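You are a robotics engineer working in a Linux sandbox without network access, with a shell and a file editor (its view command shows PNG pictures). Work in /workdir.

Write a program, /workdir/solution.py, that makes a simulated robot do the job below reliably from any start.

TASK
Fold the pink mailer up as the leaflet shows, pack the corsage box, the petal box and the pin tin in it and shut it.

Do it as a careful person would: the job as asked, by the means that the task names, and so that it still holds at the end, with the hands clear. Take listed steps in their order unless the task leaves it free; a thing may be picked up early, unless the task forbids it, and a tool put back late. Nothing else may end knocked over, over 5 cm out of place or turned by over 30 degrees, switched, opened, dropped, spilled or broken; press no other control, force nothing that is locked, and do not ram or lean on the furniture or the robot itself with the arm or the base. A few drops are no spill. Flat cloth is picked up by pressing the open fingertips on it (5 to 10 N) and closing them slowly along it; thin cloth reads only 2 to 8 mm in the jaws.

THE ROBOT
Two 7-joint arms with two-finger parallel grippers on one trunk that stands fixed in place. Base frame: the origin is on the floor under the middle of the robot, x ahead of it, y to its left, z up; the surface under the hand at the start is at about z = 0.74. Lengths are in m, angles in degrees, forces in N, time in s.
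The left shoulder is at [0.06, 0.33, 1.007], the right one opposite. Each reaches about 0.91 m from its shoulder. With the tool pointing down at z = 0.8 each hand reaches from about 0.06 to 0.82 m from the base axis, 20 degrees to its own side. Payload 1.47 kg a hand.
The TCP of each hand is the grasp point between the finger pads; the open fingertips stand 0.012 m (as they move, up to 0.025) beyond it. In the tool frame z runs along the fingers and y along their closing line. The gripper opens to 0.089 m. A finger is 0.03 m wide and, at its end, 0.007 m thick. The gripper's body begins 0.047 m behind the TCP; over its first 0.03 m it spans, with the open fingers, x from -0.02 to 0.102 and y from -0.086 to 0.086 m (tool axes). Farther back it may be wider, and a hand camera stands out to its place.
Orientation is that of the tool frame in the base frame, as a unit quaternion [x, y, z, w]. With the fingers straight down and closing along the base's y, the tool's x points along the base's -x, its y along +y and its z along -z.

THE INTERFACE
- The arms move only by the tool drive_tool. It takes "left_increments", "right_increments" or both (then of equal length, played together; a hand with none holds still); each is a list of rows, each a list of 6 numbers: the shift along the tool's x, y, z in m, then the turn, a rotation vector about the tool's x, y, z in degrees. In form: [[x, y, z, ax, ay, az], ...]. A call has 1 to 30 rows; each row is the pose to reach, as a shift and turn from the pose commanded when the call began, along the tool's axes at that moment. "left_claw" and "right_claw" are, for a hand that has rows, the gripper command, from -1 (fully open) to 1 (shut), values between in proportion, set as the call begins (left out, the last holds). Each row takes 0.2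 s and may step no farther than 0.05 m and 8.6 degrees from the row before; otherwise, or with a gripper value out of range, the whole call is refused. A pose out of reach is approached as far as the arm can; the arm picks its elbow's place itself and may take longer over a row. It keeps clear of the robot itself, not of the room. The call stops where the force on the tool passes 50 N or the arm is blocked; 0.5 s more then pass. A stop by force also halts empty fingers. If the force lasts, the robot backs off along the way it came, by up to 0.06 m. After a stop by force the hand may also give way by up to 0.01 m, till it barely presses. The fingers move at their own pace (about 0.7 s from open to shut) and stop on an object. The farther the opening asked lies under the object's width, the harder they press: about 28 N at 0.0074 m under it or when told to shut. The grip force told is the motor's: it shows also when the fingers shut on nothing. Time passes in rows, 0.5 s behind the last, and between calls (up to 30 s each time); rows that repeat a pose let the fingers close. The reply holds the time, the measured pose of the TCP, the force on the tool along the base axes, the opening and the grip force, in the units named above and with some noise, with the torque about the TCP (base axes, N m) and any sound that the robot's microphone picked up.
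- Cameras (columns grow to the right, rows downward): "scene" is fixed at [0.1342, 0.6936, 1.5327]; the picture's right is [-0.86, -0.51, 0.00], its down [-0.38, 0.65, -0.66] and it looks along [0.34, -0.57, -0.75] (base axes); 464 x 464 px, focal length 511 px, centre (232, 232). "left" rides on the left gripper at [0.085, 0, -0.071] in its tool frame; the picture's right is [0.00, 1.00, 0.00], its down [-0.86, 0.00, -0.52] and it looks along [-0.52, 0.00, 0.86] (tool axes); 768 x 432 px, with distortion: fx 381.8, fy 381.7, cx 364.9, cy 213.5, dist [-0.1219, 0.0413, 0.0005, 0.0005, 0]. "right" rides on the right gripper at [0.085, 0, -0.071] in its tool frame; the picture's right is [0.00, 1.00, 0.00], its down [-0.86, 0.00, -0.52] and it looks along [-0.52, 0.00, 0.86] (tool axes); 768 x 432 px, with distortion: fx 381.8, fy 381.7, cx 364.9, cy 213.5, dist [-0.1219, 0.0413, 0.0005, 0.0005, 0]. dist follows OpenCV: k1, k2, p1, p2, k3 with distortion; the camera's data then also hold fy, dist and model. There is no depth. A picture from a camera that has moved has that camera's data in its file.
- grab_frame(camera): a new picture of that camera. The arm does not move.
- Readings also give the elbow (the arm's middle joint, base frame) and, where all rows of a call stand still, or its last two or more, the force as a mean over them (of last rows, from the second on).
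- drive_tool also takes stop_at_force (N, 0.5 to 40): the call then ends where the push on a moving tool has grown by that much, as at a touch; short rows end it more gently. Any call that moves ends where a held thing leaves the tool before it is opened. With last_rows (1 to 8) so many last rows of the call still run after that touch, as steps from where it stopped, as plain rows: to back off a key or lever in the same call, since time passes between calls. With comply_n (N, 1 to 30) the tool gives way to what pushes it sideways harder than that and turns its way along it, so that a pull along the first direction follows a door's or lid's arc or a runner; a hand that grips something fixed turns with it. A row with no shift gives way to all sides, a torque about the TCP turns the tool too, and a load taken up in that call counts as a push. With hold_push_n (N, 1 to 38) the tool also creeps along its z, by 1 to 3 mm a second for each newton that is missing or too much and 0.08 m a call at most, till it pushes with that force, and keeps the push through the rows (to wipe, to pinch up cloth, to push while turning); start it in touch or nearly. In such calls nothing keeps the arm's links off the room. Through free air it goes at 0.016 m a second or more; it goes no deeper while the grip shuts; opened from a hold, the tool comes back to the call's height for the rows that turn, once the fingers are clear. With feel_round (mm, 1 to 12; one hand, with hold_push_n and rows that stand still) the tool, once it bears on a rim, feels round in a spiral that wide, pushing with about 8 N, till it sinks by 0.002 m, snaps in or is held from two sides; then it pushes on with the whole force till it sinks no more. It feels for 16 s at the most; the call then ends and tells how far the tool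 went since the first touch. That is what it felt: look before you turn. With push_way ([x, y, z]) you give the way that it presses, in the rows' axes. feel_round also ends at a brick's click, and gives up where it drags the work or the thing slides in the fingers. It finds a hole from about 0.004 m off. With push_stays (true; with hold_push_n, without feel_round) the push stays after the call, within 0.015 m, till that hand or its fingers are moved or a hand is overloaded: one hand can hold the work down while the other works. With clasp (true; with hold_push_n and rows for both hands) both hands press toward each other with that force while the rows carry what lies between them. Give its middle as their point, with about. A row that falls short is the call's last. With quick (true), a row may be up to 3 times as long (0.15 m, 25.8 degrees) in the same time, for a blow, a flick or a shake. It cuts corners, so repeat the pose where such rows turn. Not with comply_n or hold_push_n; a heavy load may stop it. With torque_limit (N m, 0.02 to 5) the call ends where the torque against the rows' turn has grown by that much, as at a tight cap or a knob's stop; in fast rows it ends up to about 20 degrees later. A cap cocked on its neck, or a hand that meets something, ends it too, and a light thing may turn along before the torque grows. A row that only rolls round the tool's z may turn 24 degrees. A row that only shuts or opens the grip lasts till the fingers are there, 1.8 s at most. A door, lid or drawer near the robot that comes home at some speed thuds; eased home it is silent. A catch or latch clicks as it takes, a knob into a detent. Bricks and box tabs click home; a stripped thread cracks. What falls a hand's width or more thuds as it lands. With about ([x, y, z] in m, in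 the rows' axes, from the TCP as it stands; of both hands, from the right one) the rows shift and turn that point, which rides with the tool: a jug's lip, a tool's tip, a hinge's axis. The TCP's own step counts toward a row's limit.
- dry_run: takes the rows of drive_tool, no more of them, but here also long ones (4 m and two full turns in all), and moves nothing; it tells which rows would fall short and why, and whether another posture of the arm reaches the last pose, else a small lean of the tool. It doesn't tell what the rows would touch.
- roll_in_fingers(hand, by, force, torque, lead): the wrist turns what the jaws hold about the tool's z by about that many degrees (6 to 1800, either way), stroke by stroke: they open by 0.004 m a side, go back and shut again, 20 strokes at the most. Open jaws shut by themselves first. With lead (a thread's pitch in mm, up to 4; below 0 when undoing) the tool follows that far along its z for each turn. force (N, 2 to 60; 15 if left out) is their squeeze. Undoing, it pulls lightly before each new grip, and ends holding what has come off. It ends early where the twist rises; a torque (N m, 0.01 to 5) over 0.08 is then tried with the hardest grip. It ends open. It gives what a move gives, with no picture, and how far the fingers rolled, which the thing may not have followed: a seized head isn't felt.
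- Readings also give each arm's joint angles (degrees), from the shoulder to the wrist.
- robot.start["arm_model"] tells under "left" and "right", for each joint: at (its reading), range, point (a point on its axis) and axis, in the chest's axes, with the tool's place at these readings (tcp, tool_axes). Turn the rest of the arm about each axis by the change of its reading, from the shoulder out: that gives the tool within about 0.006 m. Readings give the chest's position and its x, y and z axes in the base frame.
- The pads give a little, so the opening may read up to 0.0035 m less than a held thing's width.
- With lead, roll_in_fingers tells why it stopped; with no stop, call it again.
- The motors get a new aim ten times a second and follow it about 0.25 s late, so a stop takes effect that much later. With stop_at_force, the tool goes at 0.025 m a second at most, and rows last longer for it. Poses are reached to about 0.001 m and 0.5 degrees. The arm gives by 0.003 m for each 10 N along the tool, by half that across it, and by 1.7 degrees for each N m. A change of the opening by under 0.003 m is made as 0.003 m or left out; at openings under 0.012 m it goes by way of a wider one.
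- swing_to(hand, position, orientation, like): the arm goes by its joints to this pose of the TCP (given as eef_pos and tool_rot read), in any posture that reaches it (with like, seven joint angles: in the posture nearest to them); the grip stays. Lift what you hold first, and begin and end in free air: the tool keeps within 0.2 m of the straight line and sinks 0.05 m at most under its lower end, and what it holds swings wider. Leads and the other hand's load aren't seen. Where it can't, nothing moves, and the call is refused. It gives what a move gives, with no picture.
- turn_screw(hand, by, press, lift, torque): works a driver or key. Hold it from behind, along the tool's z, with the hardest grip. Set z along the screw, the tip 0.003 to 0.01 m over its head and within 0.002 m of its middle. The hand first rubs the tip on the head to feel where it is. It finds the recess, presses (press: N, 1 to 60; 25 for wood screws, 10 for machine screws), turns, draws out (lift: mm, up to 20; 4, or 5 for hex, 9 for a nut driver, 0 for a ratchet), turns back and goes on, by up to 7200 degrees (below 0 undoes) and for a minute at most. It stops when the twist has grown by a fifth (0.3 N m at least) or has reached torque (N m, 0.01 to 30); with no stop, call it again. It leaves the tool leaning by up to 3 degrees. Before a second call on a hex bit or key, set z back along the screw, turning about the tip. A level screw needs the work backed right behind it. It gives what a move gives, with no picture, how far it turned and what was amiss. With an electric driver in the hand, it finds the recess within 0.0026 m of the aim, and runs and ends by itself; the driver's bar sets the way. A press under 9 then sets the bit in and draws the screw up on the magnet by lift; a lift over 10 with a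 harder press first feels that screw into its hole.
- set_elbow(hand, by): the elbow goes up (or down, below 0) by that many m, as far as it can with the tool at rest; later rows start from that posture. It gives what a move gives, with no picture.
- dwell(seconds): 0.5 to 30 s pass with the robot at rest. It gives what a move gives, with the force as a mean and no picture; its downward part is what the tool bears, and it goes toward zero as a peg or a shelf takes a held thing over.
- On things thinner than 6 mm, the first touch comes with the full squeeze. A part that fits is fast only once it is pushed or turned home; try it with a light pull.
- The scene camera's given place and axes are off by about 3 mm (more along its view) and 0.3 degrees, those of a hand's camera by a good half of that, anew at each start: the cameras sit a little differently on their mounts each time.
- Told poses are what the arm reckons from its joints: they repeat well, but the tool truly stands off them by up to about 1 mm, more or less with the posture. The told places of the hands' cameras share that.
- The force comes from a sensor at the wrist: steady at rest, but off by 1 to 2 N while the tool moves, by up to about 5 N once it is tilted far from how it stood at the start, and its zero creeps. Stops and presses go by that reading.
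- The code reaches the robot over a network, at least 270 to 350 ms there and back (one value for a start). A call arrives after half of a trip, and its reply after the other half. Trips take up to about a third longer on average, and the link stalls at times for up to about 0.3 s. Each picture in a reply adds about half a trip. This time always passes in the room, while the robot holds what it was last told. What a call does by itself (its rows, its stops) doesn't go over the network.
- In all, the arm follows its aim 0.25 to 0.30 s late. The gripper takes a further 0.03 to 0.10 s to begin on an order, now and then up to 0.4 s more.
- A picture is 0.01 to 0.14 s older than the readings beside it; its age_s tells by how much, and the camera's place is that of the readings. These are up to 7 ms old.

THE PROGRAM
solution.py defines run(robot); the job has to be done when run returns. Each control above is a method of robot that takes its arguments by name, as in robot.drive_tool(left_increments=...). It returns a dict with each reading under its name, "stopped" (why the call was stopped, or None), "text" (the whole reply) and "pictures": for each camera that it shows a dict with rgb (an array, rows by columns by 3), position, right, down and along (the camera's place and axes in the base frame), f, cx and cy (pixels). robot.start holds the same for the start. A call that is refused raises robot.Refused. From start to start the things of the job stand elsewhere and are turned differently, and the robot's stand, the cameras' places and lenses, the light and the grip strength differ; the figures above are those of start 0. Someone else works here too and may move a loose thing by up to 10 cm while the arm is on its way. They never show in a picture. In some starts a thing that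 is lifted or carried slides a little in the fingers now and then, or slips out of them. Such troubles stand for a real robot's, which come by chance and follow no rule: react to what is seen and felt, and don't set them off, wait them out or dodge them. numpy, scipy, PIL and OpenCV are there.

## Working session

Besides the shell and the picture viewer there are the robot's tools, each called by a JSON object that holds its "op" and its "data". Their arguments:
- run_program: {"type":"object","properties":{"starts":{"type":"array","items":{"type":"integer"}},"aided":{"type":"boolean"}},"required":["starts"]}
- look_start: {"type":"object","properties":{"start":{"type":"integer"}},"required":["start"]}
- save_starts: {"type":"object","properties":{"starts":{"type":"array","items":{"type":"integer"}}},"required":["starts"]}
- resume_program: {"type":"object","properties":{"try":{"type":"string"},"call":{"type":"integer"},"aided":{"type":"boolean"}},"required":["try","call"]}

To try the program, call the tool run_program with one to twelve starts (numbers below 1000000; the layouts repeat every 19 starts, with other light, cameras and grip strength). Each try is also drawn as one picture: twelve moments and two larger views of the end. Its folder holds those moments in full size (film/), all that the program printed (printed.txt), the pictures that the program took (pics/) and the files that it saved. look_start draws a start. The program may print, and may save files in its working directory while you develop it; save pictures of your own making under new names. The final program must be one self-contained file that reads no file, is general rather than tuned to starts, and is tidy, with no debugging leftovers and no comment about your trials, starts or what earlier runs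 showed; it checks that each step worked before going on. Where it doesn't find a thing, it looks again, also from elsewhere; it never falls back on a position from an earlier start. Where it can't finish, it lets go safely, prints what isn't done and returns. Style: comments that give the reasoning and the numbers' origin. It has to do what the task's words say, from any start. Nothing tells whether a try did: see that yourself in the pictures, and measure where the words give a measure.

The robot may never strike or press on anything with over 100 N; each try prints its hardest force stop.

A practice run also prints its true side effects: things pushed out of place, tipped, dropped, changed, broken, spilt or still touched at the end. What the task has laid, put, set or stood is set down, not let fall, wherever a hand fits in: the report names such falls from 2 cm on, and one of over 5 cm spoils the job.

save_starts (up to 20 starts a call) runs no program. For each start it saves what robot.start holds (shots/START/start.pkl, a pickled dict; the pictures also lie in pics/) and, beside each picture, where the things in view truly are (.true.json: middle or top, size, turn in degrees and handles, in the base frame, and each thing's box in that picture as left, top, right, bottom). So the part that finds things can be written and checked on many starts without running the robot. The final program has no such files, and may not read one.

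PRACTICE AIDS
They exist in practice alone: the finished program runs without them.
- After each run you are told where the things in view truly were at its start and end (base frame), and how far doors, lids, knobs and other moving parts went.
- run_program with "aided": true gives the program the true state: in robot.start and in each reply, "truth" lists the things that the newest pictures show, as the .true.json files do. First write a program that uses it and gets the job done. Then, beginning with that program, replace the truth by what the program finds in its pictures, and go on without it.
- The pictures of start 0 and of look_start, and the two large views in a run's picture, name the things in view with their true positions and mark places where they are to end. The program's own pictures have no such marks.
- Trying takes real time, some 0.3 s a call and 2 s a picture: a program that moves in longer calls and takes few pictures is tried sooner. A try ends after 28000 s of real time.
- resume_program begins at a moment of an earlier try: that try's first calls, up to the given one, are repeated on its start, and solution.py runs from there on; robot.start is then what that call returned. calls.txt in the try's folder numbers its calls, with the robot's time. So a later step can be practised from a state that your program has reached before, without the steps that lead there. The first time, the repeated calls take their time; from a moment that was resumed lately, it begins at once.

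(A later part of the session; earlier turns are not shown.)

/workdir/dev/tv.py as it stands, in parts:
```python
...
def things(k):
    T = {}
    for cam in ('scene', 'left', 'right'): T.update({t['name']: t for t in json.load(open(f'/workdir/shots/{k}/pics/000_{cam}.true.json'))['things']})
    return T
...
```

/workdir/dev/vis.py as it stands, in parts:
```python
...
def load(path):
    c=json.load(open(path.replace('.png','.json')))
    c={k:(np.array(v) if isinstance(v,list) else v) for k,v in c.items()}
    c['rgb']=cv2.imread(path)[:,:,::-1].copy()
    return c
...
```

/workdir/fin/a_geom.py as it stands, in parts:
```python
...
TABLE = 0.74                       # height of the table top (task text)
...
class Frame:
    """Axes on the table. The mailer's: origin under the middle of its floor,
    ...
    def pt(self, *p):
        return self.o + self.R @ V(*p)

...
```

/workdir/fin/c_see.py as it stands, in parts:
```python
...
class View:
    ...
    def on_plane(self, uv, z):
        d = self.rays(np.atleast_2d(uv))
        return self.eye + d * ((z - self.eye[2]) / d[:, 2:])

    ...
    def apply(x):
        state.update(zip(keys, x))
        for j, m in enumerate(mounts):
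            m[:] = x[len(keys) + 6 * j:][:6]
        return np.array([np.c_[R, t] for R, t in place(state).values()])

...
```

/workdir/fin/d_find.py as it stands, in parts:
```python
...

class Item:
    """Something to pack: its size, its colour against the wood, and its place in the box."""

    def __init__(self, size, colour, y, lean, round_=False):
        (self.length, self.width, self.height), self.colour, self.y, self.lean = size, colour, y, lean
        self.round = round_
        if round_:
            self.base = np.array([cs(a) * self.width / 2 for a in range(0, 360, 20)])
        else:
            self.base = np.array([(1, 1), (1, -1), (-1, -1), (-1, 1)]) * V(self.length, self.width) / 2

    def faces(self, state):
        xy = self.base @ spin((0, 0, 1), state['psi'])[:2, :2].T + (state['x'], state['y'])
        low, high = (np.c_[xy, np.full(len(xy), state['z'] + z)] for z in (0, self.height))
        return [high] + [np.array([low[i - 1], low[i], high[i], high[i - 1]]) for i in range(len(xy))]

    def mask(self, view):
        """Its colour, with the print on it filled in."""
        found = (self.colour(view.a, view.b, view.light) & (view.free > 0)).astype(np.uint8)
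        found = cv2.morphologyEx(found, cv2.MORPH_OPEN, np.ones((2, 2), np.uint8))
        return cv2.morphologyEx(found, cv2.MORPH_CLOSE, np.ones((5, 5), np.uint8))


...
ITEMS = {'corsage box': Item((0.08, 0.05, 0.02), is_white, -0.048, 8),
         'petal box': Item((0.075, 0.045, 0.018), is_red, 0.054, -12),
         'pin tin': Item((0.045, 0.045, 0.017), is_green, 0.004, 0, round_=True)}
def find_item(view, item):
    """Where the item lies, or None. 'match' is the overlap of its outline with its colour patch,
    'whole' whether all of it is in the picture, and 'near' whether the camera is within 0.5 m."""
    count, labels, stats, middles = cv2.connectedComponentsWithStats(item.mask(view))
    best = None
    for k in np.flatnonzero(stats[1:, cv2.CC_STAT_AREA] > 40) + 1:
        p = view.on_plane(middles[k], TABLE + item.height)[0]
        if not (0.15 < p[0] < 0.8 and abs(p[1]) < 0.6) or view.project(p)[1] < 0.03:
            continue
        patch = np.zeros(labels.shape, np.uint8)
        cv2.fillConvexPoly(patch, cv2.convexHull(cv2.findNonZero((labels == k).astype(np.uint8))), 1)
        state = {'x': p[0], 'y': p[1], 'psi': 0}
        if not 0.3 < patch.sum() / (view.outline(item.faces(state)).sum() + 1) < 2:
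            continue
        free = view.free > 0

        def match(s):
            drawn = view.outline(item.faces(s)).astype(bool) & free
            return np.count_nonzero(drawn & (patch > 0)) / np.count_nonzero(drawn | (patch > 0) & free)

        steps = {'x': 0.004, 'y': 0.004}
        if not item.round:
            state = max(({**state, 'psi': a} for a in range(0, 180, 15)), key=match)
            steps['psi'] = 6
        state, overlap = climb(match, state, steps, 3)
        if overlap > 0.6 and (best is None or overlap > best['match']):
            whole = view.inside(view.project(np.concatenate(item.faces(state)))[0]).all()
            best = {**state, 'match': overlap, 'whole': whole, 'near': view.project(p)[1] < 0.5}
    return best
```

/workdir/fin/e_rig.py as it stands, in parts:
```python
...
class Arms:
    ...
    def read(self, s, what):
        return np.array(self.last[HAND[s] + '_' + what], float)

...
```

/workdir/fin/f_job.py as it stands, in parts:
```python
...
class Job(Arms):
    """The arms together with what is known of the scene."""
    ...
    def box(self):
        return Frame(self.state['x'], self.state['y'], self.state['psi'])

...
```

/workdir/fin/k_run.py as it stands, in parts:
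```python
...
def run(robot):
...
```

```bash
cd /workdir && cat fin/i_pack.py fin/j_lid.py dev/dbg.py mk.py
```

```text
# ---------------------------------------------------------------- packing

def corners_in_box(job, name):
    return job.box.local(ITEMS[name].faces(job.things[name])[0])


def is_inside(job, name):
    return (abs(corners_in_box(job, name).mean(0)[:2]) < (0.06, 0.1)).all()


def is_packed(job, name):
    """In the box, clear of where the wings and the flap come down, and leaving the tin its room."""
    if name not in job.things or not is_inside(job, name):
        return False
    item, c = ITEMS[name], corners_in_box(job, name)
    (x, low, _), (_, high, _) = c.min(0), c.max(0)
    tin = ITEMS['pin tin']
    return x > -0.051 and low > -0.078 and high < 0.084 and (item is tin or max(low - tin.y, tin.y - high) > 0.0215)


def gate(M, at=TIP):
    """Beside the box, where the hand may turn without meeting the lid's wing."""
    return M.pose((-0.03, -0.25, 0.13), 135, at=at)


def look_into_box(job):
    M = job.box
    job.go(-1, M.pose((-0.03, 0, 0.17), 180), opening=0.08)
    view = job.view('right')
    if not job.fit([view, job.view('left')]):
        raise Hitch('the mailer is not seen as expected')
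    job.things = {name: f for name, f in job.things.items() if not is_inside(job, name)}
    note_things(job, [view])


def hunt(job, name):
    """Looks for a thing that is not where it was: in the box, then over the table on the right."""
    job.things.pop(name, None)
    job.go(-1, gate(job.box).up(0.04), opening=0.08)
    look_into_box(job)
    job.go(-1, gate(job.box).up(0.04))
    y = job.box.o[1]
    for x, dy, az in ((0.43, -0.27, 90), (0.43, -0.45, 90), (0.6, -0.35, 0), (0.3, -0.35, 150), (0.55, -0.55, 90)):
        if name in job.things:
            return
        job.go(-1, Pose((x, y + dy, TABLE + 0.27), az))
        note_things(job, [job.view('right'), job.view('scene')])
    if name not in job.things:
        raise GiveUp('the %s can no longer be found' % name)


def grasp_pose(job, name):
    """Fingertips at the level of the table, to either side of the thing's width."""
    item, f, M = ITEMS[name], job.things[name], job.box
    at, p = (0, 0, tip_z(item.width)), V(f['x'], f['y'], TABLE)
    if is_inside(job, name):
        az = M.psi + (90 if item.round else 180 + wrap(f['psi'] - M.psi, 180))
        lean = 0 if item.round else np.interp(M.local(p)[1], (-0.05, -0.02, 0.02, 0.055), (8, 0, 0, -12))
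        return Pose(p, az, M.vec(0, lean, 0)[:2], at)
    middle = job.heading(-1, p) + 60
    return Pose(p, 90 if item.round else middle + wrap(f['psi'] - middle, 180), at=at)


def pack(job, name):
    """The right hand takes a thing from wherever it lies and sets it down in its place in the box."""
    item = ITEMS[name]
    job.let_go()
    job.park(1)
    for _ in range(4):
        if name not in job.things:
            hunt(job, name)
            if is_packed(job, name):
                return
        inside, (x, y, _) = is_inside(job, name), corners_in_box(job, name).mean(0)
        if not inside and y > -0.19 and abs(x) < 0.2:      # the gripper needs room beside the box
            job.park(-1)
            job.drag(1, job.box.o[0], job.box.o[1] + y + 0.21)
            job.park(1)
            job.look()
        G = grasp_pose(job, name)
        way = [gate(job.box).up(0.04)] if inside != (job.box.local(job.aim[-1].tcp)[1] > -0.12) else []
        job.go(-1, *way, G.up(0.14), opening=0.08)
        job.sync(-1)
        seen = find_item(job.view('right'), item)
        job.things.pop(name)
        if seen:
            job.things[name] = seen
            if seen['whole'] and math.hypot(seen['x'] - G.p[0], seen['y'] - G.p[1]) < 0.025:
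                break
    else:
        raise Hitch('the %s is not seen under the hand' % name)

    # It may lie on the board, the table or the box's floor, so the fingertips feel for the ground.
    G = grasp_pose(job, name)
    job.go(-1, G.up(0.1), G.up(0.04), step=0.025, opening=item.width + (0.012 if inside else 0.02))
    job.things.pop(name)
    job.go(-1, G.up(-0.003), step=0.003, touch=2.5)
    ground = job.aim[-1].p[2] - TABLE
    if ground > 0.016 and not inside:
        raise Hitch('a finger came down on the %s' % name)
    height = item.height - 0.011
    G = G.up(min(ground, 0.006) + height)
    job.go(-1, G)
    if abs(job.grip(-1, item.width - 0.008) - item.width) > 0.004:
        raise Hitch('the fingers did not close on the %s' % name)

    def slot(M):
        """A leaning thing lands on its inner edge. The tin is gripped along x, between the other two."""
        if item.round:
            return M.pose((-0.008, item.y, CARD + height), 90, at=G.at)
        edge = -math.copysign(item.width / 2, item.y)
        return M.pose((0.002, item.y + edge, CARD), 180, (0, item.lean), (0, edge, G.at[2] + height)).about(G.at)

    try:
        D = slot(job.box)
        way = [] if inside else [D.put(gate(job.box).p, G.at)]
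        job.go(-1, G.up(0.03 if inside else 0.1), *way, step=0.03)
        if not inside and not job.fit([job.view('left')]):
            raise Hitch('the mailer is not seen as expected')
        D = slot(job.box)
        job.go(-1, D.up(0.03 if inside else 0.1), D.up(0.016), step=0.03)
    except Hitch:
        if job.opening(-1) > item.width - 0.004:       # still held: back to where it came from
            job.go(-1, job.aim[-1].up(0.05), G.up(0.1), G, step=0.03)
        raise
    job.go(-1, D.up(-0.003), step=0.002, touch=3)
    job.release(-1, item.width + 0.007, job.aim[-1].back(0.03), step=0.01)
    job.go(-1, job.aim[-1].moved(job.box.vec(-0.01, 0, 0.11)))
    look_into_box(job)


# ---------------------------------------------------------------- the lid

# Corners of the two shut fingertips and of their thicker part behind, from the tip, in tool axes.
FINGERTIP = np.array([(x, y, 0) for x in (-0.015, 0.015) for y in (-0.006, 0.006)]
                     + [(x, y, -0.012) for x in (-0.011, 0.011) for y in (-0.013, 0.013)])


def touching(P, point, normal):
    """Pose P, placed so that the shut fingers just touch the card at this point of its middle plane."""
    return P.put(point + normal * (CARD / 2 + (FINGERTIP @ (P.R.T @ -normal)).max()), TIP)


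def toward_front(M, angle):
    """Direction at this angle from the blank's x, over the top toward the front wall."""
    return M.vec(cs(angle)[0], 0, cs(angle)[1])


def lid_pose(M, A, x, y, up, s, lean, at):
    """A pose given as for an upright lid (x behind it, up from its hinge), turned with it to angle A."""
    return M.pose(LID_HINGE + V(x, y, up), -90 * s, lean, at).turned(M.vec(0, 1, 0), 90 - A, M.pt(*LID_HINGE))


def wing_pose(M, A, s, x, out, opening, swing=0):
    """From the side, the front fingertip at x behind the lid and `out` beyond the wing's hinge."""
    y = s * (0.092 + out)
    return lid_pose(M, A, x, y, 0.072 if s > 0 else 0.06, s, (0, 75 * s), (0, s * opening / 2, tip_z(opening))).turned(
        V(0, 0, -s), swing, M.pt(LID_HINGE[0] + x, y, 0))


def fold_wing(job, M, A, s, openings):
    """A finger rolls the wing round to the lid's inside, with the other finger behind the lid.
    Closing them then creases it without any push on the box. The hand stays on."""
    w = 0.051
    job.go(s, wing_pose(M, A, s, 0.028, 0.08, w, 15), wing_pose(M, A, s, 0.028, 0.04, w, 15), opening=w)
    job.go(s, *(wing_pose(M, A, s, 0.014 * cs(a)[0] - 0.039 * cs(a)[1], 0.037 * cs(a)[0] + 0.004 * cs(a)[1], w, 15 - a / 6)
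                for a in range(0, 91, 15)), wing_pose(M, A, s, -0.039, -0.011, w), step=0.007)
    job.state[SIDE[s] + ' wing'] = 98
    job.grip(s, 0.036, wing_pose(M, A, s, -0.033, -0.011, 0.036))
    job.go(s, wing_pose(M, A, s, -0.033, -0.033, 0.036), step=0.006)
    for w in openings:
        if job.grip(s, w, wing_pose(M, A, s, 0.0015 - max(w, 0.007), -0.033, max(w, 0.007))) < 0.009:
            break
    if not 0.004 < job.opening(s) < openings[-1] + 0.011:
        raise Hitch('the wing is not between the fingers')


def leave_wing(job, M, A, s):
    for w in (0.025, 0.045, 0.07):
        job.grip(s, w, wing_pose(M, A, s, 0.003 - w, -0.033, w))
    job.go(s, wing_pose(M, A, s, 0.008 - w, -0.03, w), wing_pose(M, A, s, 0.008 - w, 0.06, w), step=0.025)


def fold_flap(job, M, A):
    """A shut left finger bends the tuck flap to 150 degrees, which leaves it at 82."""
    def bending(angle):
        P = M.pose((0, 0, 0), -90, (np.interp(angle, (0, 60, 150), (12, 0, -12)), 15))
        point = (M.pt(*LID_HINGE) + 0.12 * toward_front(M, A) + M.vec(0, -0.01, 0)
                 + np.interp(angle, (0, 60), (0.043, 0.038)) * toward_front(M, A + angle))
        return touching(P, point, toward_front(M, A + angle - 90))

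    job.go(1, bending(-25).up(0.04), bending(-25), opening=0)
    job.go(1, *(bending(a) for a in range(-15, 121, 15)), step=0.01)
    job.state['flap'] = 82
    job.go(1, *(bending(a) for a in (135, 142, 150, 158, 158)), step=0.005)
    job.go(1, *(bending(a) for a in range(140, 59, -20)), bending(60).up(0.03), step=0.015)


def fold_lid_parts(job):
    """The left hand steadies the lid by its flap while the right folds its wing. The right then
    holds on, and the left folds the flap and the other wing."""
    job.let_go()
    job.both([watch_pose(job.box, 1)], [gate(job.box).up(0.05), watch_pose(job.box, -1)])
    job.drag(1, LID_X, job.edge.o[1])
    job.park(1)
    M = job.look({'lid': job.angle('lid')})
    A = job.lid_angle

    def on_flap(up):
        return lid_pose(M, A, 0, -0.04 + 0.36 * (up - 0.125), up, 1, (0, 20), TIP)

    flat = job.angle('flap') < 25
    job.go(1, M.pose((0.03, 0.15, 0.28), -90, (0, 25)), opening=0.05)
    if flat:
        job.go(1, on_flap(0.21), on_flap(0.195))
        job.go(1, on_flap(0.125), step=0.015)
        job.pinch(1, 'tuck flap')
    fold_wing(job, M, A, -1, (0.018, 0, 0))
    if flat:
        job.release(1, 0.03, on_flap(0.2))
    if job.angle('flap') < FLAP_IN:
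        fold_flap(job, M, A)
    job.go(1, M.pose((0.08, 0.18, 0.24), -90, (5, 50)))
    # Shut only to 20 mm, this wing rests at 94 degrees and leaves more room for the things.
    fold_wing(job, M, A, 1, (0.026, 0.02) if job.angle('L wing') < 60 else (0.022, 0.012))
    for s in (1, -1):
        leave_wing(job, M, A, s)
        job.park(s)
    job.look({'flap': 82, 'L wing': 94, 'R wing': 103}, {k: (0, 125) for k in ('flap', 'L wing', 'R wing')})


def shut_lid(job):
    """The left hand pushes the lid down. The right first keeps the box from sliding, then
    steers the flap in behind the front wall."""
    M, A = job.box, job.lid_angle

    def on_wall(z):
        return M.pose((-0.037, -0.091, z), 0, (0, -65), TIP)

    def pushing(angle):
        P = M.pose((0, 0, 0), 0, (np.interp(angle, (85, 150), (14, 0)), np.interp(angle, (110, 170), (50, 25))))
        point = M.pt(*LID_HINGE) + 0.092 * toward_front(M, angle) + M.vec(0, np.interp(angle, (105, 144), (0.03, -0.005)), 0)
        return touching(P, point, toward_front(M, angle - 90))

    def steering(lid, flap):
        hinge = M.pt(*LID_HINGE) + 0.12 * toward_front(M, lid) + M.vec(0, -0.028, 0)
        down = toward_front(M, lid + flap)
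        reach = min(0.04, (hinge[2] - TABLE - 0.086) / -down[2])       # the fingertip stays above the front wall
        return touching(M.pose((0, 0, 0), 90, (-25, -48)), hinge + reach * down, toward_front(M, lid + flap - 90))

    if A < 125:
        job.go(-1, on_wall(0.09).moved(M.vec(0, -0.08, 0.04)), on_wall(0.085), opening=0)
        job.go(-1, on_wall(0.06), step=0.002, touch=4)
        job.go(-1, job.aim[-1].up(-0.006), step=0.003)
    behind = 0.025 * toward_front(M, A - 90)
    job.go(1, pushing(A).moved(behind + M.vec(0.01, 0.13, 0.02)), pushing(A).moved(behind), opening=0)
    job.state['lid'] = 45
    if job.go(1, *(pushing(a) for a in np.linspace(min(A, 140), 144, 16)), step=0.01, touch=12):
        raise Hitch('a wing catches on the wall')
    first = steering(144, 55).moved(M.vec(-0.02, 0, 0.01))
    job.go(-1, job.aim[-1].moved(M.vec(0, -0.02, 0.02)), first.moved(M.vec(0, -0.09, 0)), first, step=0.03, opening=0)
    job.go(-1, *(steering(144, a) for a in range(60, 111, 10)), step=0.005)
    angles = np.linspace(144, 158, 8)
    job.play({1: [pushing(a) for a in angles], -1: [steering(a, np.interp(a, (150, 158), (110, 106))) for a in angles]})
    job.go(-1, job.aim[-1].moved(M.vec(-0.03, -0.01, 0.01)), job.aim[-1].moved(M.vec(-0.04, -0.1, 0.05)), step=0.02)
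    job.go(1, *(pushing(a) for a in range(162, 191, 4)), step=0.003, touch=12)
    job.both([job.aim[1].up(0.1), watch_pose(M, 1)], [watch_pose(M, -1)], step=0.03)
    job.look({'lid': 90, 'flap': 90}, {'lid': (30, 95)})


# ======== development only
import pickle, sys, traceback
LOG = {'views': [], 'fits': []}
NAMES = {'front wall': 'front', 'back wall': 'back', 'lid': 'lid', 'tuck flap': 'flap'}
for _s, _n in (('left', 'L'), ('right', 'R')):
    for _a, _b in (('front ear', 'front ear'), ('back ear', 'back ear'), ('outer wall', 'outer'), ('wall top', 'top'), ('inner wall', 'inner'), ('lid wing', 'wing')): NAMES[_s + ' ' + _a] = _n + ' ' + _b
class Spy:
    def __init__(self, robot): self.r, self.start, self.Refused, self.T, self.n, self.t = robot, robot.start, robot.Refused, {}, 0, 0
    def __getattr__(self, name):
        def f(**kw):
            r = getattr(self.r, name)(**kw); self.n += 1; self.t = r.get('time', self.t)
            for t in r.get('truth', []):
                k = t['name'].replace('pink mailer ', '')
                if k == 'pink mailer': self.T.update(x=t['centre'][0], y=t['centre'][1], psi=wrap(t['yaw'] + 90), tilt=t['tilt'])
                elif k in NAMES and 'now' in t: self.T[NAMES[k]] = t['now']
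                elif k in ITEMS: self.T[k] = (*t['centre'], t['yaw'], t['tilt'])
            if name != 'grab_frame':
                fr = [x for x in traceback.extract_stack() if x.name not in ('f', 'call', 'play', 'go', 'both', '<module>', 'wrapped', '<lambda>', 'grip', 'release')][-1]
                line = '#%d t=%.0f %s:%d' % (self.n, self.t, fr.name, fr.lineno)
                for h in ('left', 'right'):
                    p = V(*r[h + '_eef_pos']); p = Frame(self.T['x'], self.T['y'], self.T['psi']).local(p) if 'x' in self.T else p
                    line += ' | %s %s F%s w%.1f' % (h[0], np.round(p * 1000).astype(int).tolist(), np.round(r[h + '_force']).astype(int).tolist(), r[h + '_opening'] * 1000)
                line += ' | ' + ' '.join('%s=%.0f' % (short(k), v) for k, v in self.T.items() if k in PANELS and abs(v) > 1.5)
                line += ' | q %s %s' % tuple(np.round(r[h + '_joint angles']).astype(int).tolist() for h in ('left', 'right'))
                notes = [l for l in r['text'].split('\n') if l.strip() and 'joints allow' not in l and not l.startswith(('left_', 'right_', 'time', 'chest', 'truth', 'stops so far')) and 'as much as was asked' not in l]
                with open('trace.txt', 'a') as o: o.write(line + ''.join('\n   >> ' + l for l in notes) + '\n')
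                for l in notes: print('  #%d %s: %s' % (self.n, fr.name, l[:150]))
            return r
        return f
def short(k): return ''.join(w[0] for w in k.split()).upper() if ' ' in k else k
_view, _find, _calibrate = Job.view, find_mailer, calibrate
def view(self, camera, reply=None):
    v = _view(self, camera, reply); v.tag = (self.robot.n if reply is None else 0, camera)
    LOG['views'].append(dict(tag=v.tag, mount=self.mounts[camera].copy(), wood=v.wood_colour, hands=[(self.pose(s).tcp, self.pose(s).R, self.opening(s)) for s in HAND]))
    return v
Job.view = view
def find_mailer(views, state, spread, sweeps=None):
    fit = s, e, share, count = _find(views, state, spread, sweeps); T = SPY.T
    LOG['fits'].append(dict(tags=[v.tag for v in views], state=dict(state), spread=spread, sweeps=sweeps, fit=fit, truth=dict(T)))
    line = 'fit #%d q=%.2f n=%d' % (SPY.n, share, count)
    if 'x' in T:
        line += ' err %.1f %.1f %.1f' % (1e3 * (s['x'] - T['x']), 1e3 * (s['y'] - T['y']), s['psi'] - T['psi'])
        line += ''.join(' %s %.0f/%.0f' % (short(k), s.get(k, 0), T[k]) for k in PANELS if k in T and (abs(s.get(k, 0) - T[k]) > 3 or k in (sweeps or ())))
    else: line += ' %.3f %.3f %.1f' % (s['x'], s['y'], s['psi']) + ''.join(' %s %.0f' % (short(k), s[k]) for k in (sweeps or ()))
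    print(line); return fit
def logged(fn):
    def wrapped(job, *a):
        print('== %s%s #%d t=%.0f' % (fn.__name__, a if a else '', SPY.n, SPY.t))
        LOG.setdefault('jobs', {})[SPY.n] = pickle.dumps({k: v for k, v in vars(job).items() if k not in ('robot', 'last', 'aim', 'edge')} | {'edge': job.edge and (*job.edge.o[:2], job.edge.psi), 'az': {s: job.aim[s].az for s in HAND}})
        if fn.__name__ in STOP_AT: raise GiveUp('stop for the test')
        r = fn(job, *a)
        if fn.__name__ == 'calibrate': print('  mounts', *[np.round(job.mounts[h] * (1e3, 1e3, 1e3, 1, 1, 1), 1) for h in HAND.values()], 'edge', np.round(job.edge.o[:2], 4), round(job.edge.psi, 1), 'err', [round(job.state[k] - SPY.T.get(k, 0), 4) for k in ('x', 'y', 'psi')])
        if fn.__name__ == 'pack': print('  things', [(n[:3], np.round(job.box.local(V(f['x'], f['y'], 0))[:2] * 1000).tolist(), n in SPY.T and np.round(Frame(SPY.T['x'], SPY.T['y'], SPY.T['psi']).local(SPY.T[n][:3]) * 1000).tolist()) for n, f in job.things.items()])
        return r
    return wrapped
for _n in 'survey calibrate lift_front crease_front fold_back fold_ears raise_side square_back roll_side pack hunt fold_lid_parts shut_lid'.split(): globals()[_n] = logged(globals()[_n])
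_run = run
def run(robot):
    global SPY
    SPY = Spy(robot)
    try:
        if RESUME:
            job = Job(SPY); d = pickle.loads(RESUME[1]); SPY.n = RESUME[0]
            az = d.pop('az'); e = d.pop('edge'); vars(job).update(d); job.edge = Frame(*e)
            for s in HAND: job.aim[s].az = az[s]; job.sync(s)
            try:
                for st in RESUME[2]: globals()[st](job)
                print('done')
            except (GiveUp, Hitch) as e: print('Stopped', e)
        else: _run(SPY)
    finally: pickle.dump(LOG, open('log.pkl', 'wb'))
#!/usr/bin/env python
"""mk.py final | mk.py [stop=name,..] [resume=RUN:CALL:stage,stage]"""
import sys,glob,pickle
s=''.join(open(f).read() for f in sorted(glob.glob('/workdir/fin/*.py')))
o=dict(a.split('=') for a in sys.argv[1:] if '=' in a)
if 'final' not in sys.argv:
    s+=open('/workdir/dev/dbg.py').read()+'STOP_AT = %r\n'%(o.get('stop','').split(','),)
    R=None
    if 'resume' in o:
        r,c,st=o['resume'].split(':'); R=(int(c),pickle.load(open(f'/workdir/runs/{r}/log.pkl','rb'))['jobs'][int(c)],st.split(','))
    s+='RESUME = %r\n'%(R,)
compile(s,'solution.py','exec'); open('/workdir/solution.py','w').write(s); print(len(s.split('\n')),'lines')
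```

{"op": "run_program", "data": {"starts": [0,4], "aided": true}}

```text
start 0: the program crashed; ended at 9 s after 2 calls; force stops 0; side effects: none; picture: runs/041_start0/film.png
truly, at the start (base frame, m): pink mailer middle [0.419, 0.2, 0.741], turned -79.0 degrees; corsage box middle [0.517, -0.177, 0.756], turned -90.0 degrees; pink mailer inside top [0.423, 0.201, 0.743], turned -79.0 degrees; petal box middle [0.432, -0.177, 0.755], turned -90.0 degrees; pin tin middle [0.347, -0.177, 0.754], turned -90.0 degrees; order board middle [0.432, -0.177, 0.743], turned -90.0 degrees; pink mailer front wall middle [0.328, 0.183, 0.741], turned to 0.0 degrees (shut 90.0, open 0.0); pink mailer back wall middle [0.511, 0.217, 0.741], turned to -0.0 degrees (shut 90.0, open 0.0); pink mailer left outer wall middle [0.394, 0.333, 0.741], turned to 0.0 degrees (shut 90.0, open 0.0); pink mailer left front ear middle [0.306, 0.309, 0.741], turned to -0.0 degrees (shut 90.0, open 0.0); pink mailer right outer wall middle [0.444, 0.067, 0.741], turned to 0.0 degrees (shut 90.0, open 0.0); pink mailer left back ear middle [0.486, 0.342, 0.741], turned to 0.0 degrees (shut 90.0, open 0.0); pink mailer left wall top middle [0.388, 0.367, 0.741], turned to 0.0 degrees (shut 90.0, open 0.0); pink mailer right front ear middle [0.352, 0.058, 0.741], turned to -0.0 degrees (shut 90.0, open 0.0); pink mailer right back ear middle [0.533, 0.092, 0.741], turned to 0.0 degrees (shut 90.0, open 0.0); pink mailer right wall top middle [0.45, 0.033, 0.741], turned to 0.0 degrees (shut 90.0, open 0.0)
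truly, at the end (base frame, m): pink mailer middle [0.419, 0.2, 0.741], turned -79.0 degrees; corsage box middle [0.517, -0.177, 0.756], turned -90.0 degrees; pink mailer inside top [0.423, 0.201, 0.743], turned -79.0 degrees; petal box middle [0.432, -0.177, 0.755], turned -90.0 degrees; pin tin middle [0.347, -0.177, 0.754], turned -90.0 degrees; pink mailer left back ear middle [0.486, 0.342, 0.741], turned to 0.0 degrees (shut 90.0, open 0.0); order board middle [0.432, -0.177, 0.743], turned -90.0 degrees; pink mailer left outer wall middle [0.394, 0.333, 0.741], turned to 0.0 degrees (shut 90.0, open 0.0); pink mailer left wall top middle [0.388, 0.367, 0.741], turned to 0.0 degrees (shut 90.0, open 0.0); pink mailer left inner wall middle [0.382, 0.401, 0.741], turned to 0.0 degrees (shut 90.0, open 0.0); pink mailer back wall middle [0.511, 0.217, 0.741], turned to -0.0 degrees (shut 90.0, open 0.0); pink mailer left lid wing middle [0.58, 0.347, 0.741], turned to 0.0 degrees (shut 90.0, open 0.0); pink mailer left front ear middle [0.306, 0.309, 0.741], turned to -0.0 degrees (shut 90.0, open 0.0); pink mailer lid middle [0.6, 0.234, 0.741], turned to 0.0 degrees (shut 90.0, open 0.0); pink mailer front wall middle [0.328, 0.183, 0.741], turned to 0.0 degrees (shut 90.0, open 0.0); pink mailer right inner wall middle [0.456, -0.001, 0.741], turned to 0.0 degrees (shut 90.0, open 0.0)
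truly, parts that move: pink mailer front wall turns from 90 (shut) to 0 (open) degrees: 0 at the start, 0 to 0 on the way, 0 at the end; pink mailer back wall turns from 90 (shut) to 0 (open) degrees: -0 at the start, -0 to -0 on the way, -0 at the end; pink mailer left outer wall turns from 90 (shut) to 0 (open) degrees: 0 at the start, 0 to 0 on the way, 0 at the end; pink mailer left front ear turns from 90 (shut) to 0 (open) degrees: -0 at the start, -0 to -0 on the way, -0 at the end; pink mailer right outer wall turns from 90 (shut) to 0 (open) degrees: 0 at the start, 0 to 0 on the way, 0 at the end; pink mailer left back ear turns from 90 (shut) to 0 (open) degrees: 0 at the start, 0 to 0 on the way, 0 at the end; pink mailer left wall top turns from 90 (shut) to 0 (open) degrees: 0 at the start, 0 to 0 on the way, 0 at the end; pink mailer right front ear turns from 90 (shut) to 0 (open) degrees: -0 at the start, -0 to -0 on the way, -0 at the end
== survey #0 t=0
Traceback (most recent call last):
  File "solution.py", line 1631, in run
    else: _run(SPY)
          ~~~~^^^^^
  File "solution.py", line 1551, in run
    stage(job)
    ~~~~~^^^^^
  File "solution.py", line 1612, in wrapped
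    r = fn(job, *a)
  File "solution.py", line 868, in survey
    note_things(job, views)
    ~~~~~~~~~~~^^^^^^^^^^^^
  File "solution.py", line 851, in note_things
    found = [f for f in (find_item(v, item) for v in views) if f and f['whole'] and f['match'] > 0.8]
                        ^^^^^^^^^^^^^^^^^^^^^^^^^^^^^^^^^^^
  File "solution.py", line 851, in <genexpr>
    found = [f for f in (find_item(v, item) for v in views) if f and f['whole'] and f['match'] > 0.8]
                         ~~~~~~~~~^^^^^^^^^
  File "solution.py", line 540, in find_item
    if not 0.3 < patch.sum() / (view.outline(item.faces(state)).sum() + 1) < 2:
                                             ~~~~~~~~~~^^^^^^^
  File "solution.py", line 495, in faces
    low, high = (np.c_[xy, np.full(len(xy), state['z'] + z)] for z in (0, self.height))
    ^^^^^^^^^
  File "solution.py", line 495, in <genexpr>
    low, high = (np.c_[xy, np.full(len(xy), state['z'] + z)] for z in (0, self.height))
                                            ~~~~~^^^^^
KeyError: 'z'

start 4: the program crashed; ended at 8 s after 2 calls; force stops 0; side effects: none; picture: runs/041_start4/film.png
truly, at the start (base frame, m): pink mailer middle [0.585, 0.284, 0.741], turned -40.0 degrees; corsage box middle [0.614, -0.275, 0.756], turned -147.0 degrees; pink mailer inside top [0.588, 0.287, 0.743], turned -40.0 degrees; petal box middle [0.567, -0.204, 0.755], turned -147.0 degrees; pin tin middle [0.52, -0.133, 0.754], turned -147.0 degrees; pink mailer front wall middle [0.526, 0.213, 0.741], turned to 0.0 degrees (shut 90.0, open 0.0); pink mailer left front ear middle [0.429, 0.295, 0.741], turned to -0.0 degrees (shut 90.0, open 0.0); pink mailer right front ear middle [0.624, 0.132, 0.741], turned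 to -0.0 degrees (shut 90.0, open 0.0); pink mailer left outer wall middle [0.482, 0.37, 0.741], turned to 0.0 degrees (shut 90.0, open 0.0); order board middle [0.567, -0.204, 0.743], turned -147.0 degrees; pink mailer left wall top middle [0.455, 0.393, 0.741], turned to 0.0 degrees (shut 90.0, open 0.0); pink mailer right outer wall middle [0.689, 0.197, 0.741], turned to 0.0 degrees (shut 90.0, open 0.0); pink mailer back wall middle [0.645, 0.355, 0.741], turned to -0.0 degrees (shut 90.0, open 0.0); pink mailer left inner wall middle [0.429, 0.415, 0.741], turned to 0.0 degrees (shut 90.0, open 0.0); pink mailer right wall top middle [0.715, 0.175, 0.741], turned to 0.0 degrees (shut 90.0, open 0.0); pink mailer left back ear middle [0.546, 0.436, 0.741], turned to 0.0 degrees (shut 90.0, open 0.0)
truly, at the end (base frame, m): pink mailer middle [0.585, 0.284, 0.741], turned -40.0 degrees; corsage box middle [0.614, -0.275, 0.756], turned -147.0 degrees; pink mailer inside top [0.588, 0.287, 0.743], turned -40.0 degrees; petal box middle [0.567, -0.204, 0.755], turned -147.0 degrees; pin tin middle [0.52, -0.133, 0.754], turned -147.0 degrees; pink mailer left front ear middle [0.429, 0.295, 0.741], turned to -0.0 degrees (shut 90.0, open 0.0); pink mailer left outer wall middle [0.482, 0.37, 0.741], turned to 0.0 degrees (shut 90.0, open 0.0); pink mailer left wall top middle [0.455, 0.393, 0.741], turned to 0.0 degrees (shut 90.0, open 0.0); pink mailer left inner wall middle [0.429, 0.415, 0.741], turned to 0.0 degrees (shut 90.0, open 0.0); pink mailer front wall middle [0.526, 0.213, 0.741], turned to 0.0 degrees (shut 90.0, open 0.0); order board middle [0.567, -0.204, 0.743], turned -147.0 degrees; pink mailer left back ear middle [0.546, 0.436, 0.741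], turned to 0.0 degrees (shut 90.0, open 0.0); pink mailer back wall middle [0.645, 0.355, 0.741], turned to -0.0 degrees (shut 90.0, open 0.0); pink mailer left lid wing middle [0.616, 0.5, 0.741], turned to 0.0 degrees (shut 90.0, open 0.0); pink mailer right front ear middle [0.624, 0.132, 0.741], turned to -0.0 degrees (shut 90.0, open 0.0); pink mailer right outer wall middle [0.689, 0.197, 0.741], turned to 0.0 degrees (shut 90.0, open 0.0)
truly, parts that move: pink mailer front wall turns from 90 (shut) to 0 (open) degrees: 0 at the start, 0 to 0 on the way, 0 at the end; pink mailer left front ear turns from 90 (shut) to 0 (open) degrees: -0 at the start, -0 to -0 on the way, -0 at the end; pink mailer right front ear turns from 90 (shut) to 0 (open) degrees: -0 at the start, -0 to -0 on the way, -0 at the end; pink mailer left outer wall turns from 90 (shut) to 0 (open) degrees: 0 at the start, 0 to 0 on the way, 0 at the end; pink mailer left wall top turns from 90 (shut) to 0 (open) degrees: 0 at the start, 0 to 0 on the way, 0 at the end; pink mailer right outer wall turns from 90 (shut) to 0 (open) degrees: 0 at the start, 0 to 0 on the way, 0 at the end; pink mailer back wall turns from 90 (shut) to 0 (open) degrees: -0 at the start, -0 to -0 on the way, -0 at the end; pink mailer left inner wall turns from 90 (shut) to 0 (open) degrees: 0 at the start, 0 to 0 on the way, 0 at the end
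== survey #0 t=0
Traceback (most recent call last):
  File "solution.py", line 1631, in run
    else: _run(SPY)
          ~~~~^^^^^
  File "solution.py", line 1551, in run
    stage(job)
    ~~~~~^^^^^
  File "solution.py", line 1612, in wrapped
    r = fn(job, *a)
  File "solution.py", line 868, in survey
    note_things(job, views)
    ~~~~~~~~~~~^^^^^^^^^^^^
  File "solution.py", line 851, in note_things
    found = [f for f in (find_item(v, item) for v in views) if f and f['whole'] and f['match'] > 0.8]
                        ^^^^^^^^^^^^^^^^^^^^^^^^^^^^^^^^^^^
  File "solution.py", line 851, in <genexpr>
    found = [f for f in (find_item(v, item) for v in views) if f and f['whole'] and f['match'] > 0.8]
                         ~~~~~~~~~^^^^^^^^^
  File "solution.py", line 540, in find_item
    if not 0.3 < patch.sum() / (view.outline(item.faces(state)).sum() + 1) < 2:
                                             ~~~~~~~~~~^^^^^^^
  File "solution.py", line 495, in faces
    low, high = (np.c_[xy, np.full(len(xy), state['z'] + z)] for z in (0, self.height))
    ^^^^^^^^^
  File "solution.py", line 495, in <genexpr>
    low, high = (np.c_[xy, np.full(len(xy), state['z'] + z)] for z in (0, self.height))
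                                            ~~~~~^^^^^
KeyError: 'z'
```

```bash
cd /workdir && python - <<'E'
import re
p='fin/d_find.py'; s=open(p).read()
s=s.replace("np.full(len(xy), state['z'] + z)]","np.full(len(xy), GROUND + z)]")
s=s.replace("view.on_plane(middles[k], TABLE + item.height)","view.on_plane(middles[k], GROUND + item.height)")
s=s.replace("class Item:","GROUND = TABLE + 0.0045    # things lie on the board (6 mm) or on the box's floor (3 mm)\n\n\nclass Item:")
open(p,'w').write(s)
E
cat > dev/mock.py <<'E'
"""Kinematic stand-in: catches plain Python errors and refused rows before a real run."""
import glob,pickle,numpy as np,sys
exec(''.join(open(f).read() for f in sorted(glob.glob('/workdir/fin/*.py'))))
class R:
    class Refused(Exception): pass
    def __init__(s,k):
        s.start=pickle.load(open(f'/workdir/shots/{k}/start.pkl','rb')); s.l=dict(s.start); s.n=s.rows=0; s.text=''
    def out(s): s.n+=1; return dict(s.l,stopped=None,text='heard: click, click' if s.rows%2 else '')
    def drive_tool(s,stop_at_force=None,**kw):
        for h in ('left','right'):
            if h+'_increments' in kw:
                rows=np.array(kw[h+'_increments']); assert 1<=len(rows)<=30
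                prev=np.zeros(6)
                for r in rows:
                    assert np.linalg.norm(r[:3]-prev[:3])<=0.05,(h,r,prev)
                    assert np.degrees((Rot.from_rotvec(prev[3:],degrees=True).inv()*Rot.from_rotvec(r[3:],degrees=True)).magnitude())<=8.6,(h,r,prev)
                    prev=r
                Q=Rot.from_quat(s.l[h+'_tool_rot']); s.l[h+'_eef_pos']=np.array(s.l[h+'_eef_pos'])+Q.apply(rows[-1,:3]); s.l[h+'_tool_rot']=(Q*Rot.from_rotvec(rows[-1,3:],degrees=True)).as_quat()
                if h+'_claw' in kw:
                    w=(1-kw[h+'_claw'])/2*0.0889; names=[f.name for f in __import__('traceback').extract_stack()]
                    s.l[h+'_opening']=max(w,0.002) if 'pack' not in names and 'fold_wing' not in names or 'pinch' in names else w+0.008 if 'pack' in names else max(w,0.006)
        s.rows+=len(rows); return s.out()
    def swing_to(s,hand,position,orientation,like): s.l[hand+'_eef_pos']=position; s.l[hand+'_tool_rot']=orientation; return s.out()
    def set_elbow(s,**kw): return s.out()
    def dwell(s,**kw): return s.out()
    def grab_frame(s,camera): s.pics=getattr(s,'pics',0)+1; return dict(s.l)
_fit=Job.fit
def fit(self,views,expect=None,sweeps=None):
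    _s=dict(self.state); _fit(self,views,expect,sweeps); self.state={**_s,**(expect or {})}; return True
Job.fit=fit
_te=table_edge
def table_edge(v,y): _te(v,y); return Frame(0.25,y,0)
_fe=fit_edges
def fit_edges(v,s,sp,m=()):
    r=_fe(v,s,sp,m); return (s,r[1],1,r[3]) if m else r
_nt=note_things
def look_into_box(job,_l=look_into_box):
    keep=dict(job.things); _l(job); job.things=keep; n=CUR[0]; p=job.box.pt(0,ITEMS[n].y,0); job.things[n]=dict(x=p[0],y=p[1],psi=job.box.psi)
CUR=[0]
def pack(job,n,_p=pack): CUR[0]=n; _p(job,n)
def tr(fn):
    def f(job,*a):
        n,rows=r.n,r.rows; fn(job,*a); print(fn.__name__,a,'calls',r.n-n,'rows',r.rows-rows)
    return f
for n in 'survey calibrate lift_front crease_front fold_back fold_ears raise_side square_back roll_side pack fold_lid_parts shut_lid'.split(): globals()[n]=tr(globals()[n])
r=R(0); run(r); print(r.n,'calls',r.rows,'rows',r.pics,'pics')
E
time python dev/mock.py 2>&1 | tail -40
```

```text
survey () calls 3 rows 9
calibrate () calls 7 rows 55
lift_front () calls 11 rows 109
crease_front (np.float64(0.0215),) calls 6 rows 69
fold_back (np.float64(0.073),) calls 26 rows 130
fold_ears (1,) calls 16 rows 107
fold_ears (-1,) calls 18 rows 117
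raise_side (-1,) calls 7 rows 62
raise_side (1,) calls 13 rows 83
roll_side (1,) calls 14 rows 122
roll_side (-1,) calls 20 rows 143
packing the corsage box: the corsage box is not seen under the hand; looking again
packing the corsage box: the corsage box is not seen under the hand; looking again
packing the corsage box: the corsage box is not seen under the hand; looking again
packing the corsage box: the corsage box is not seen under the hand; looking again
packing the corsage box: the corsage box is not seen under the hand; looking again
Stopped: packing the corsage box did not work. Not done: packing, shutting the mailer.
207 calls 1251 rows 90 pics
real	0m46.539s
user	0m46.572s
sys	0m0.412s
```

```bash
cd /workdir && python - <<'E'
p='dev/mock.py'; s=open(p).read()
s=s.replace("def pack(job,n,_p=pack): CUR[0]=n; _p(job,n)","""def pack(job,n,_p=pack):
    global find_item
    CUR[0]=n; keep=dict(job.things[n]); find_item=lambda v,i: keep; _p(job,n)""")
open(p,'w').write(s)
E
python dev/mock.py 2>&1 | tail -9; python mk.py stop=fold_ears
```

```text
roll_side (1,) calls 14 rows 122
roll_side (-1,) calls 20 rows 143
pack ('corsage box',) calls 12 rows 81
pack ('petal box',) calls 12 rows 89
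pack ('pin tin',) calls 12 rows 90
fold_lid_parts () calls 34 rows 189
shut_lid () calls 11 rows 152
The mailer is folded, packed and shut.
234 calls 1645 rows 63 pics
1638 lines
```

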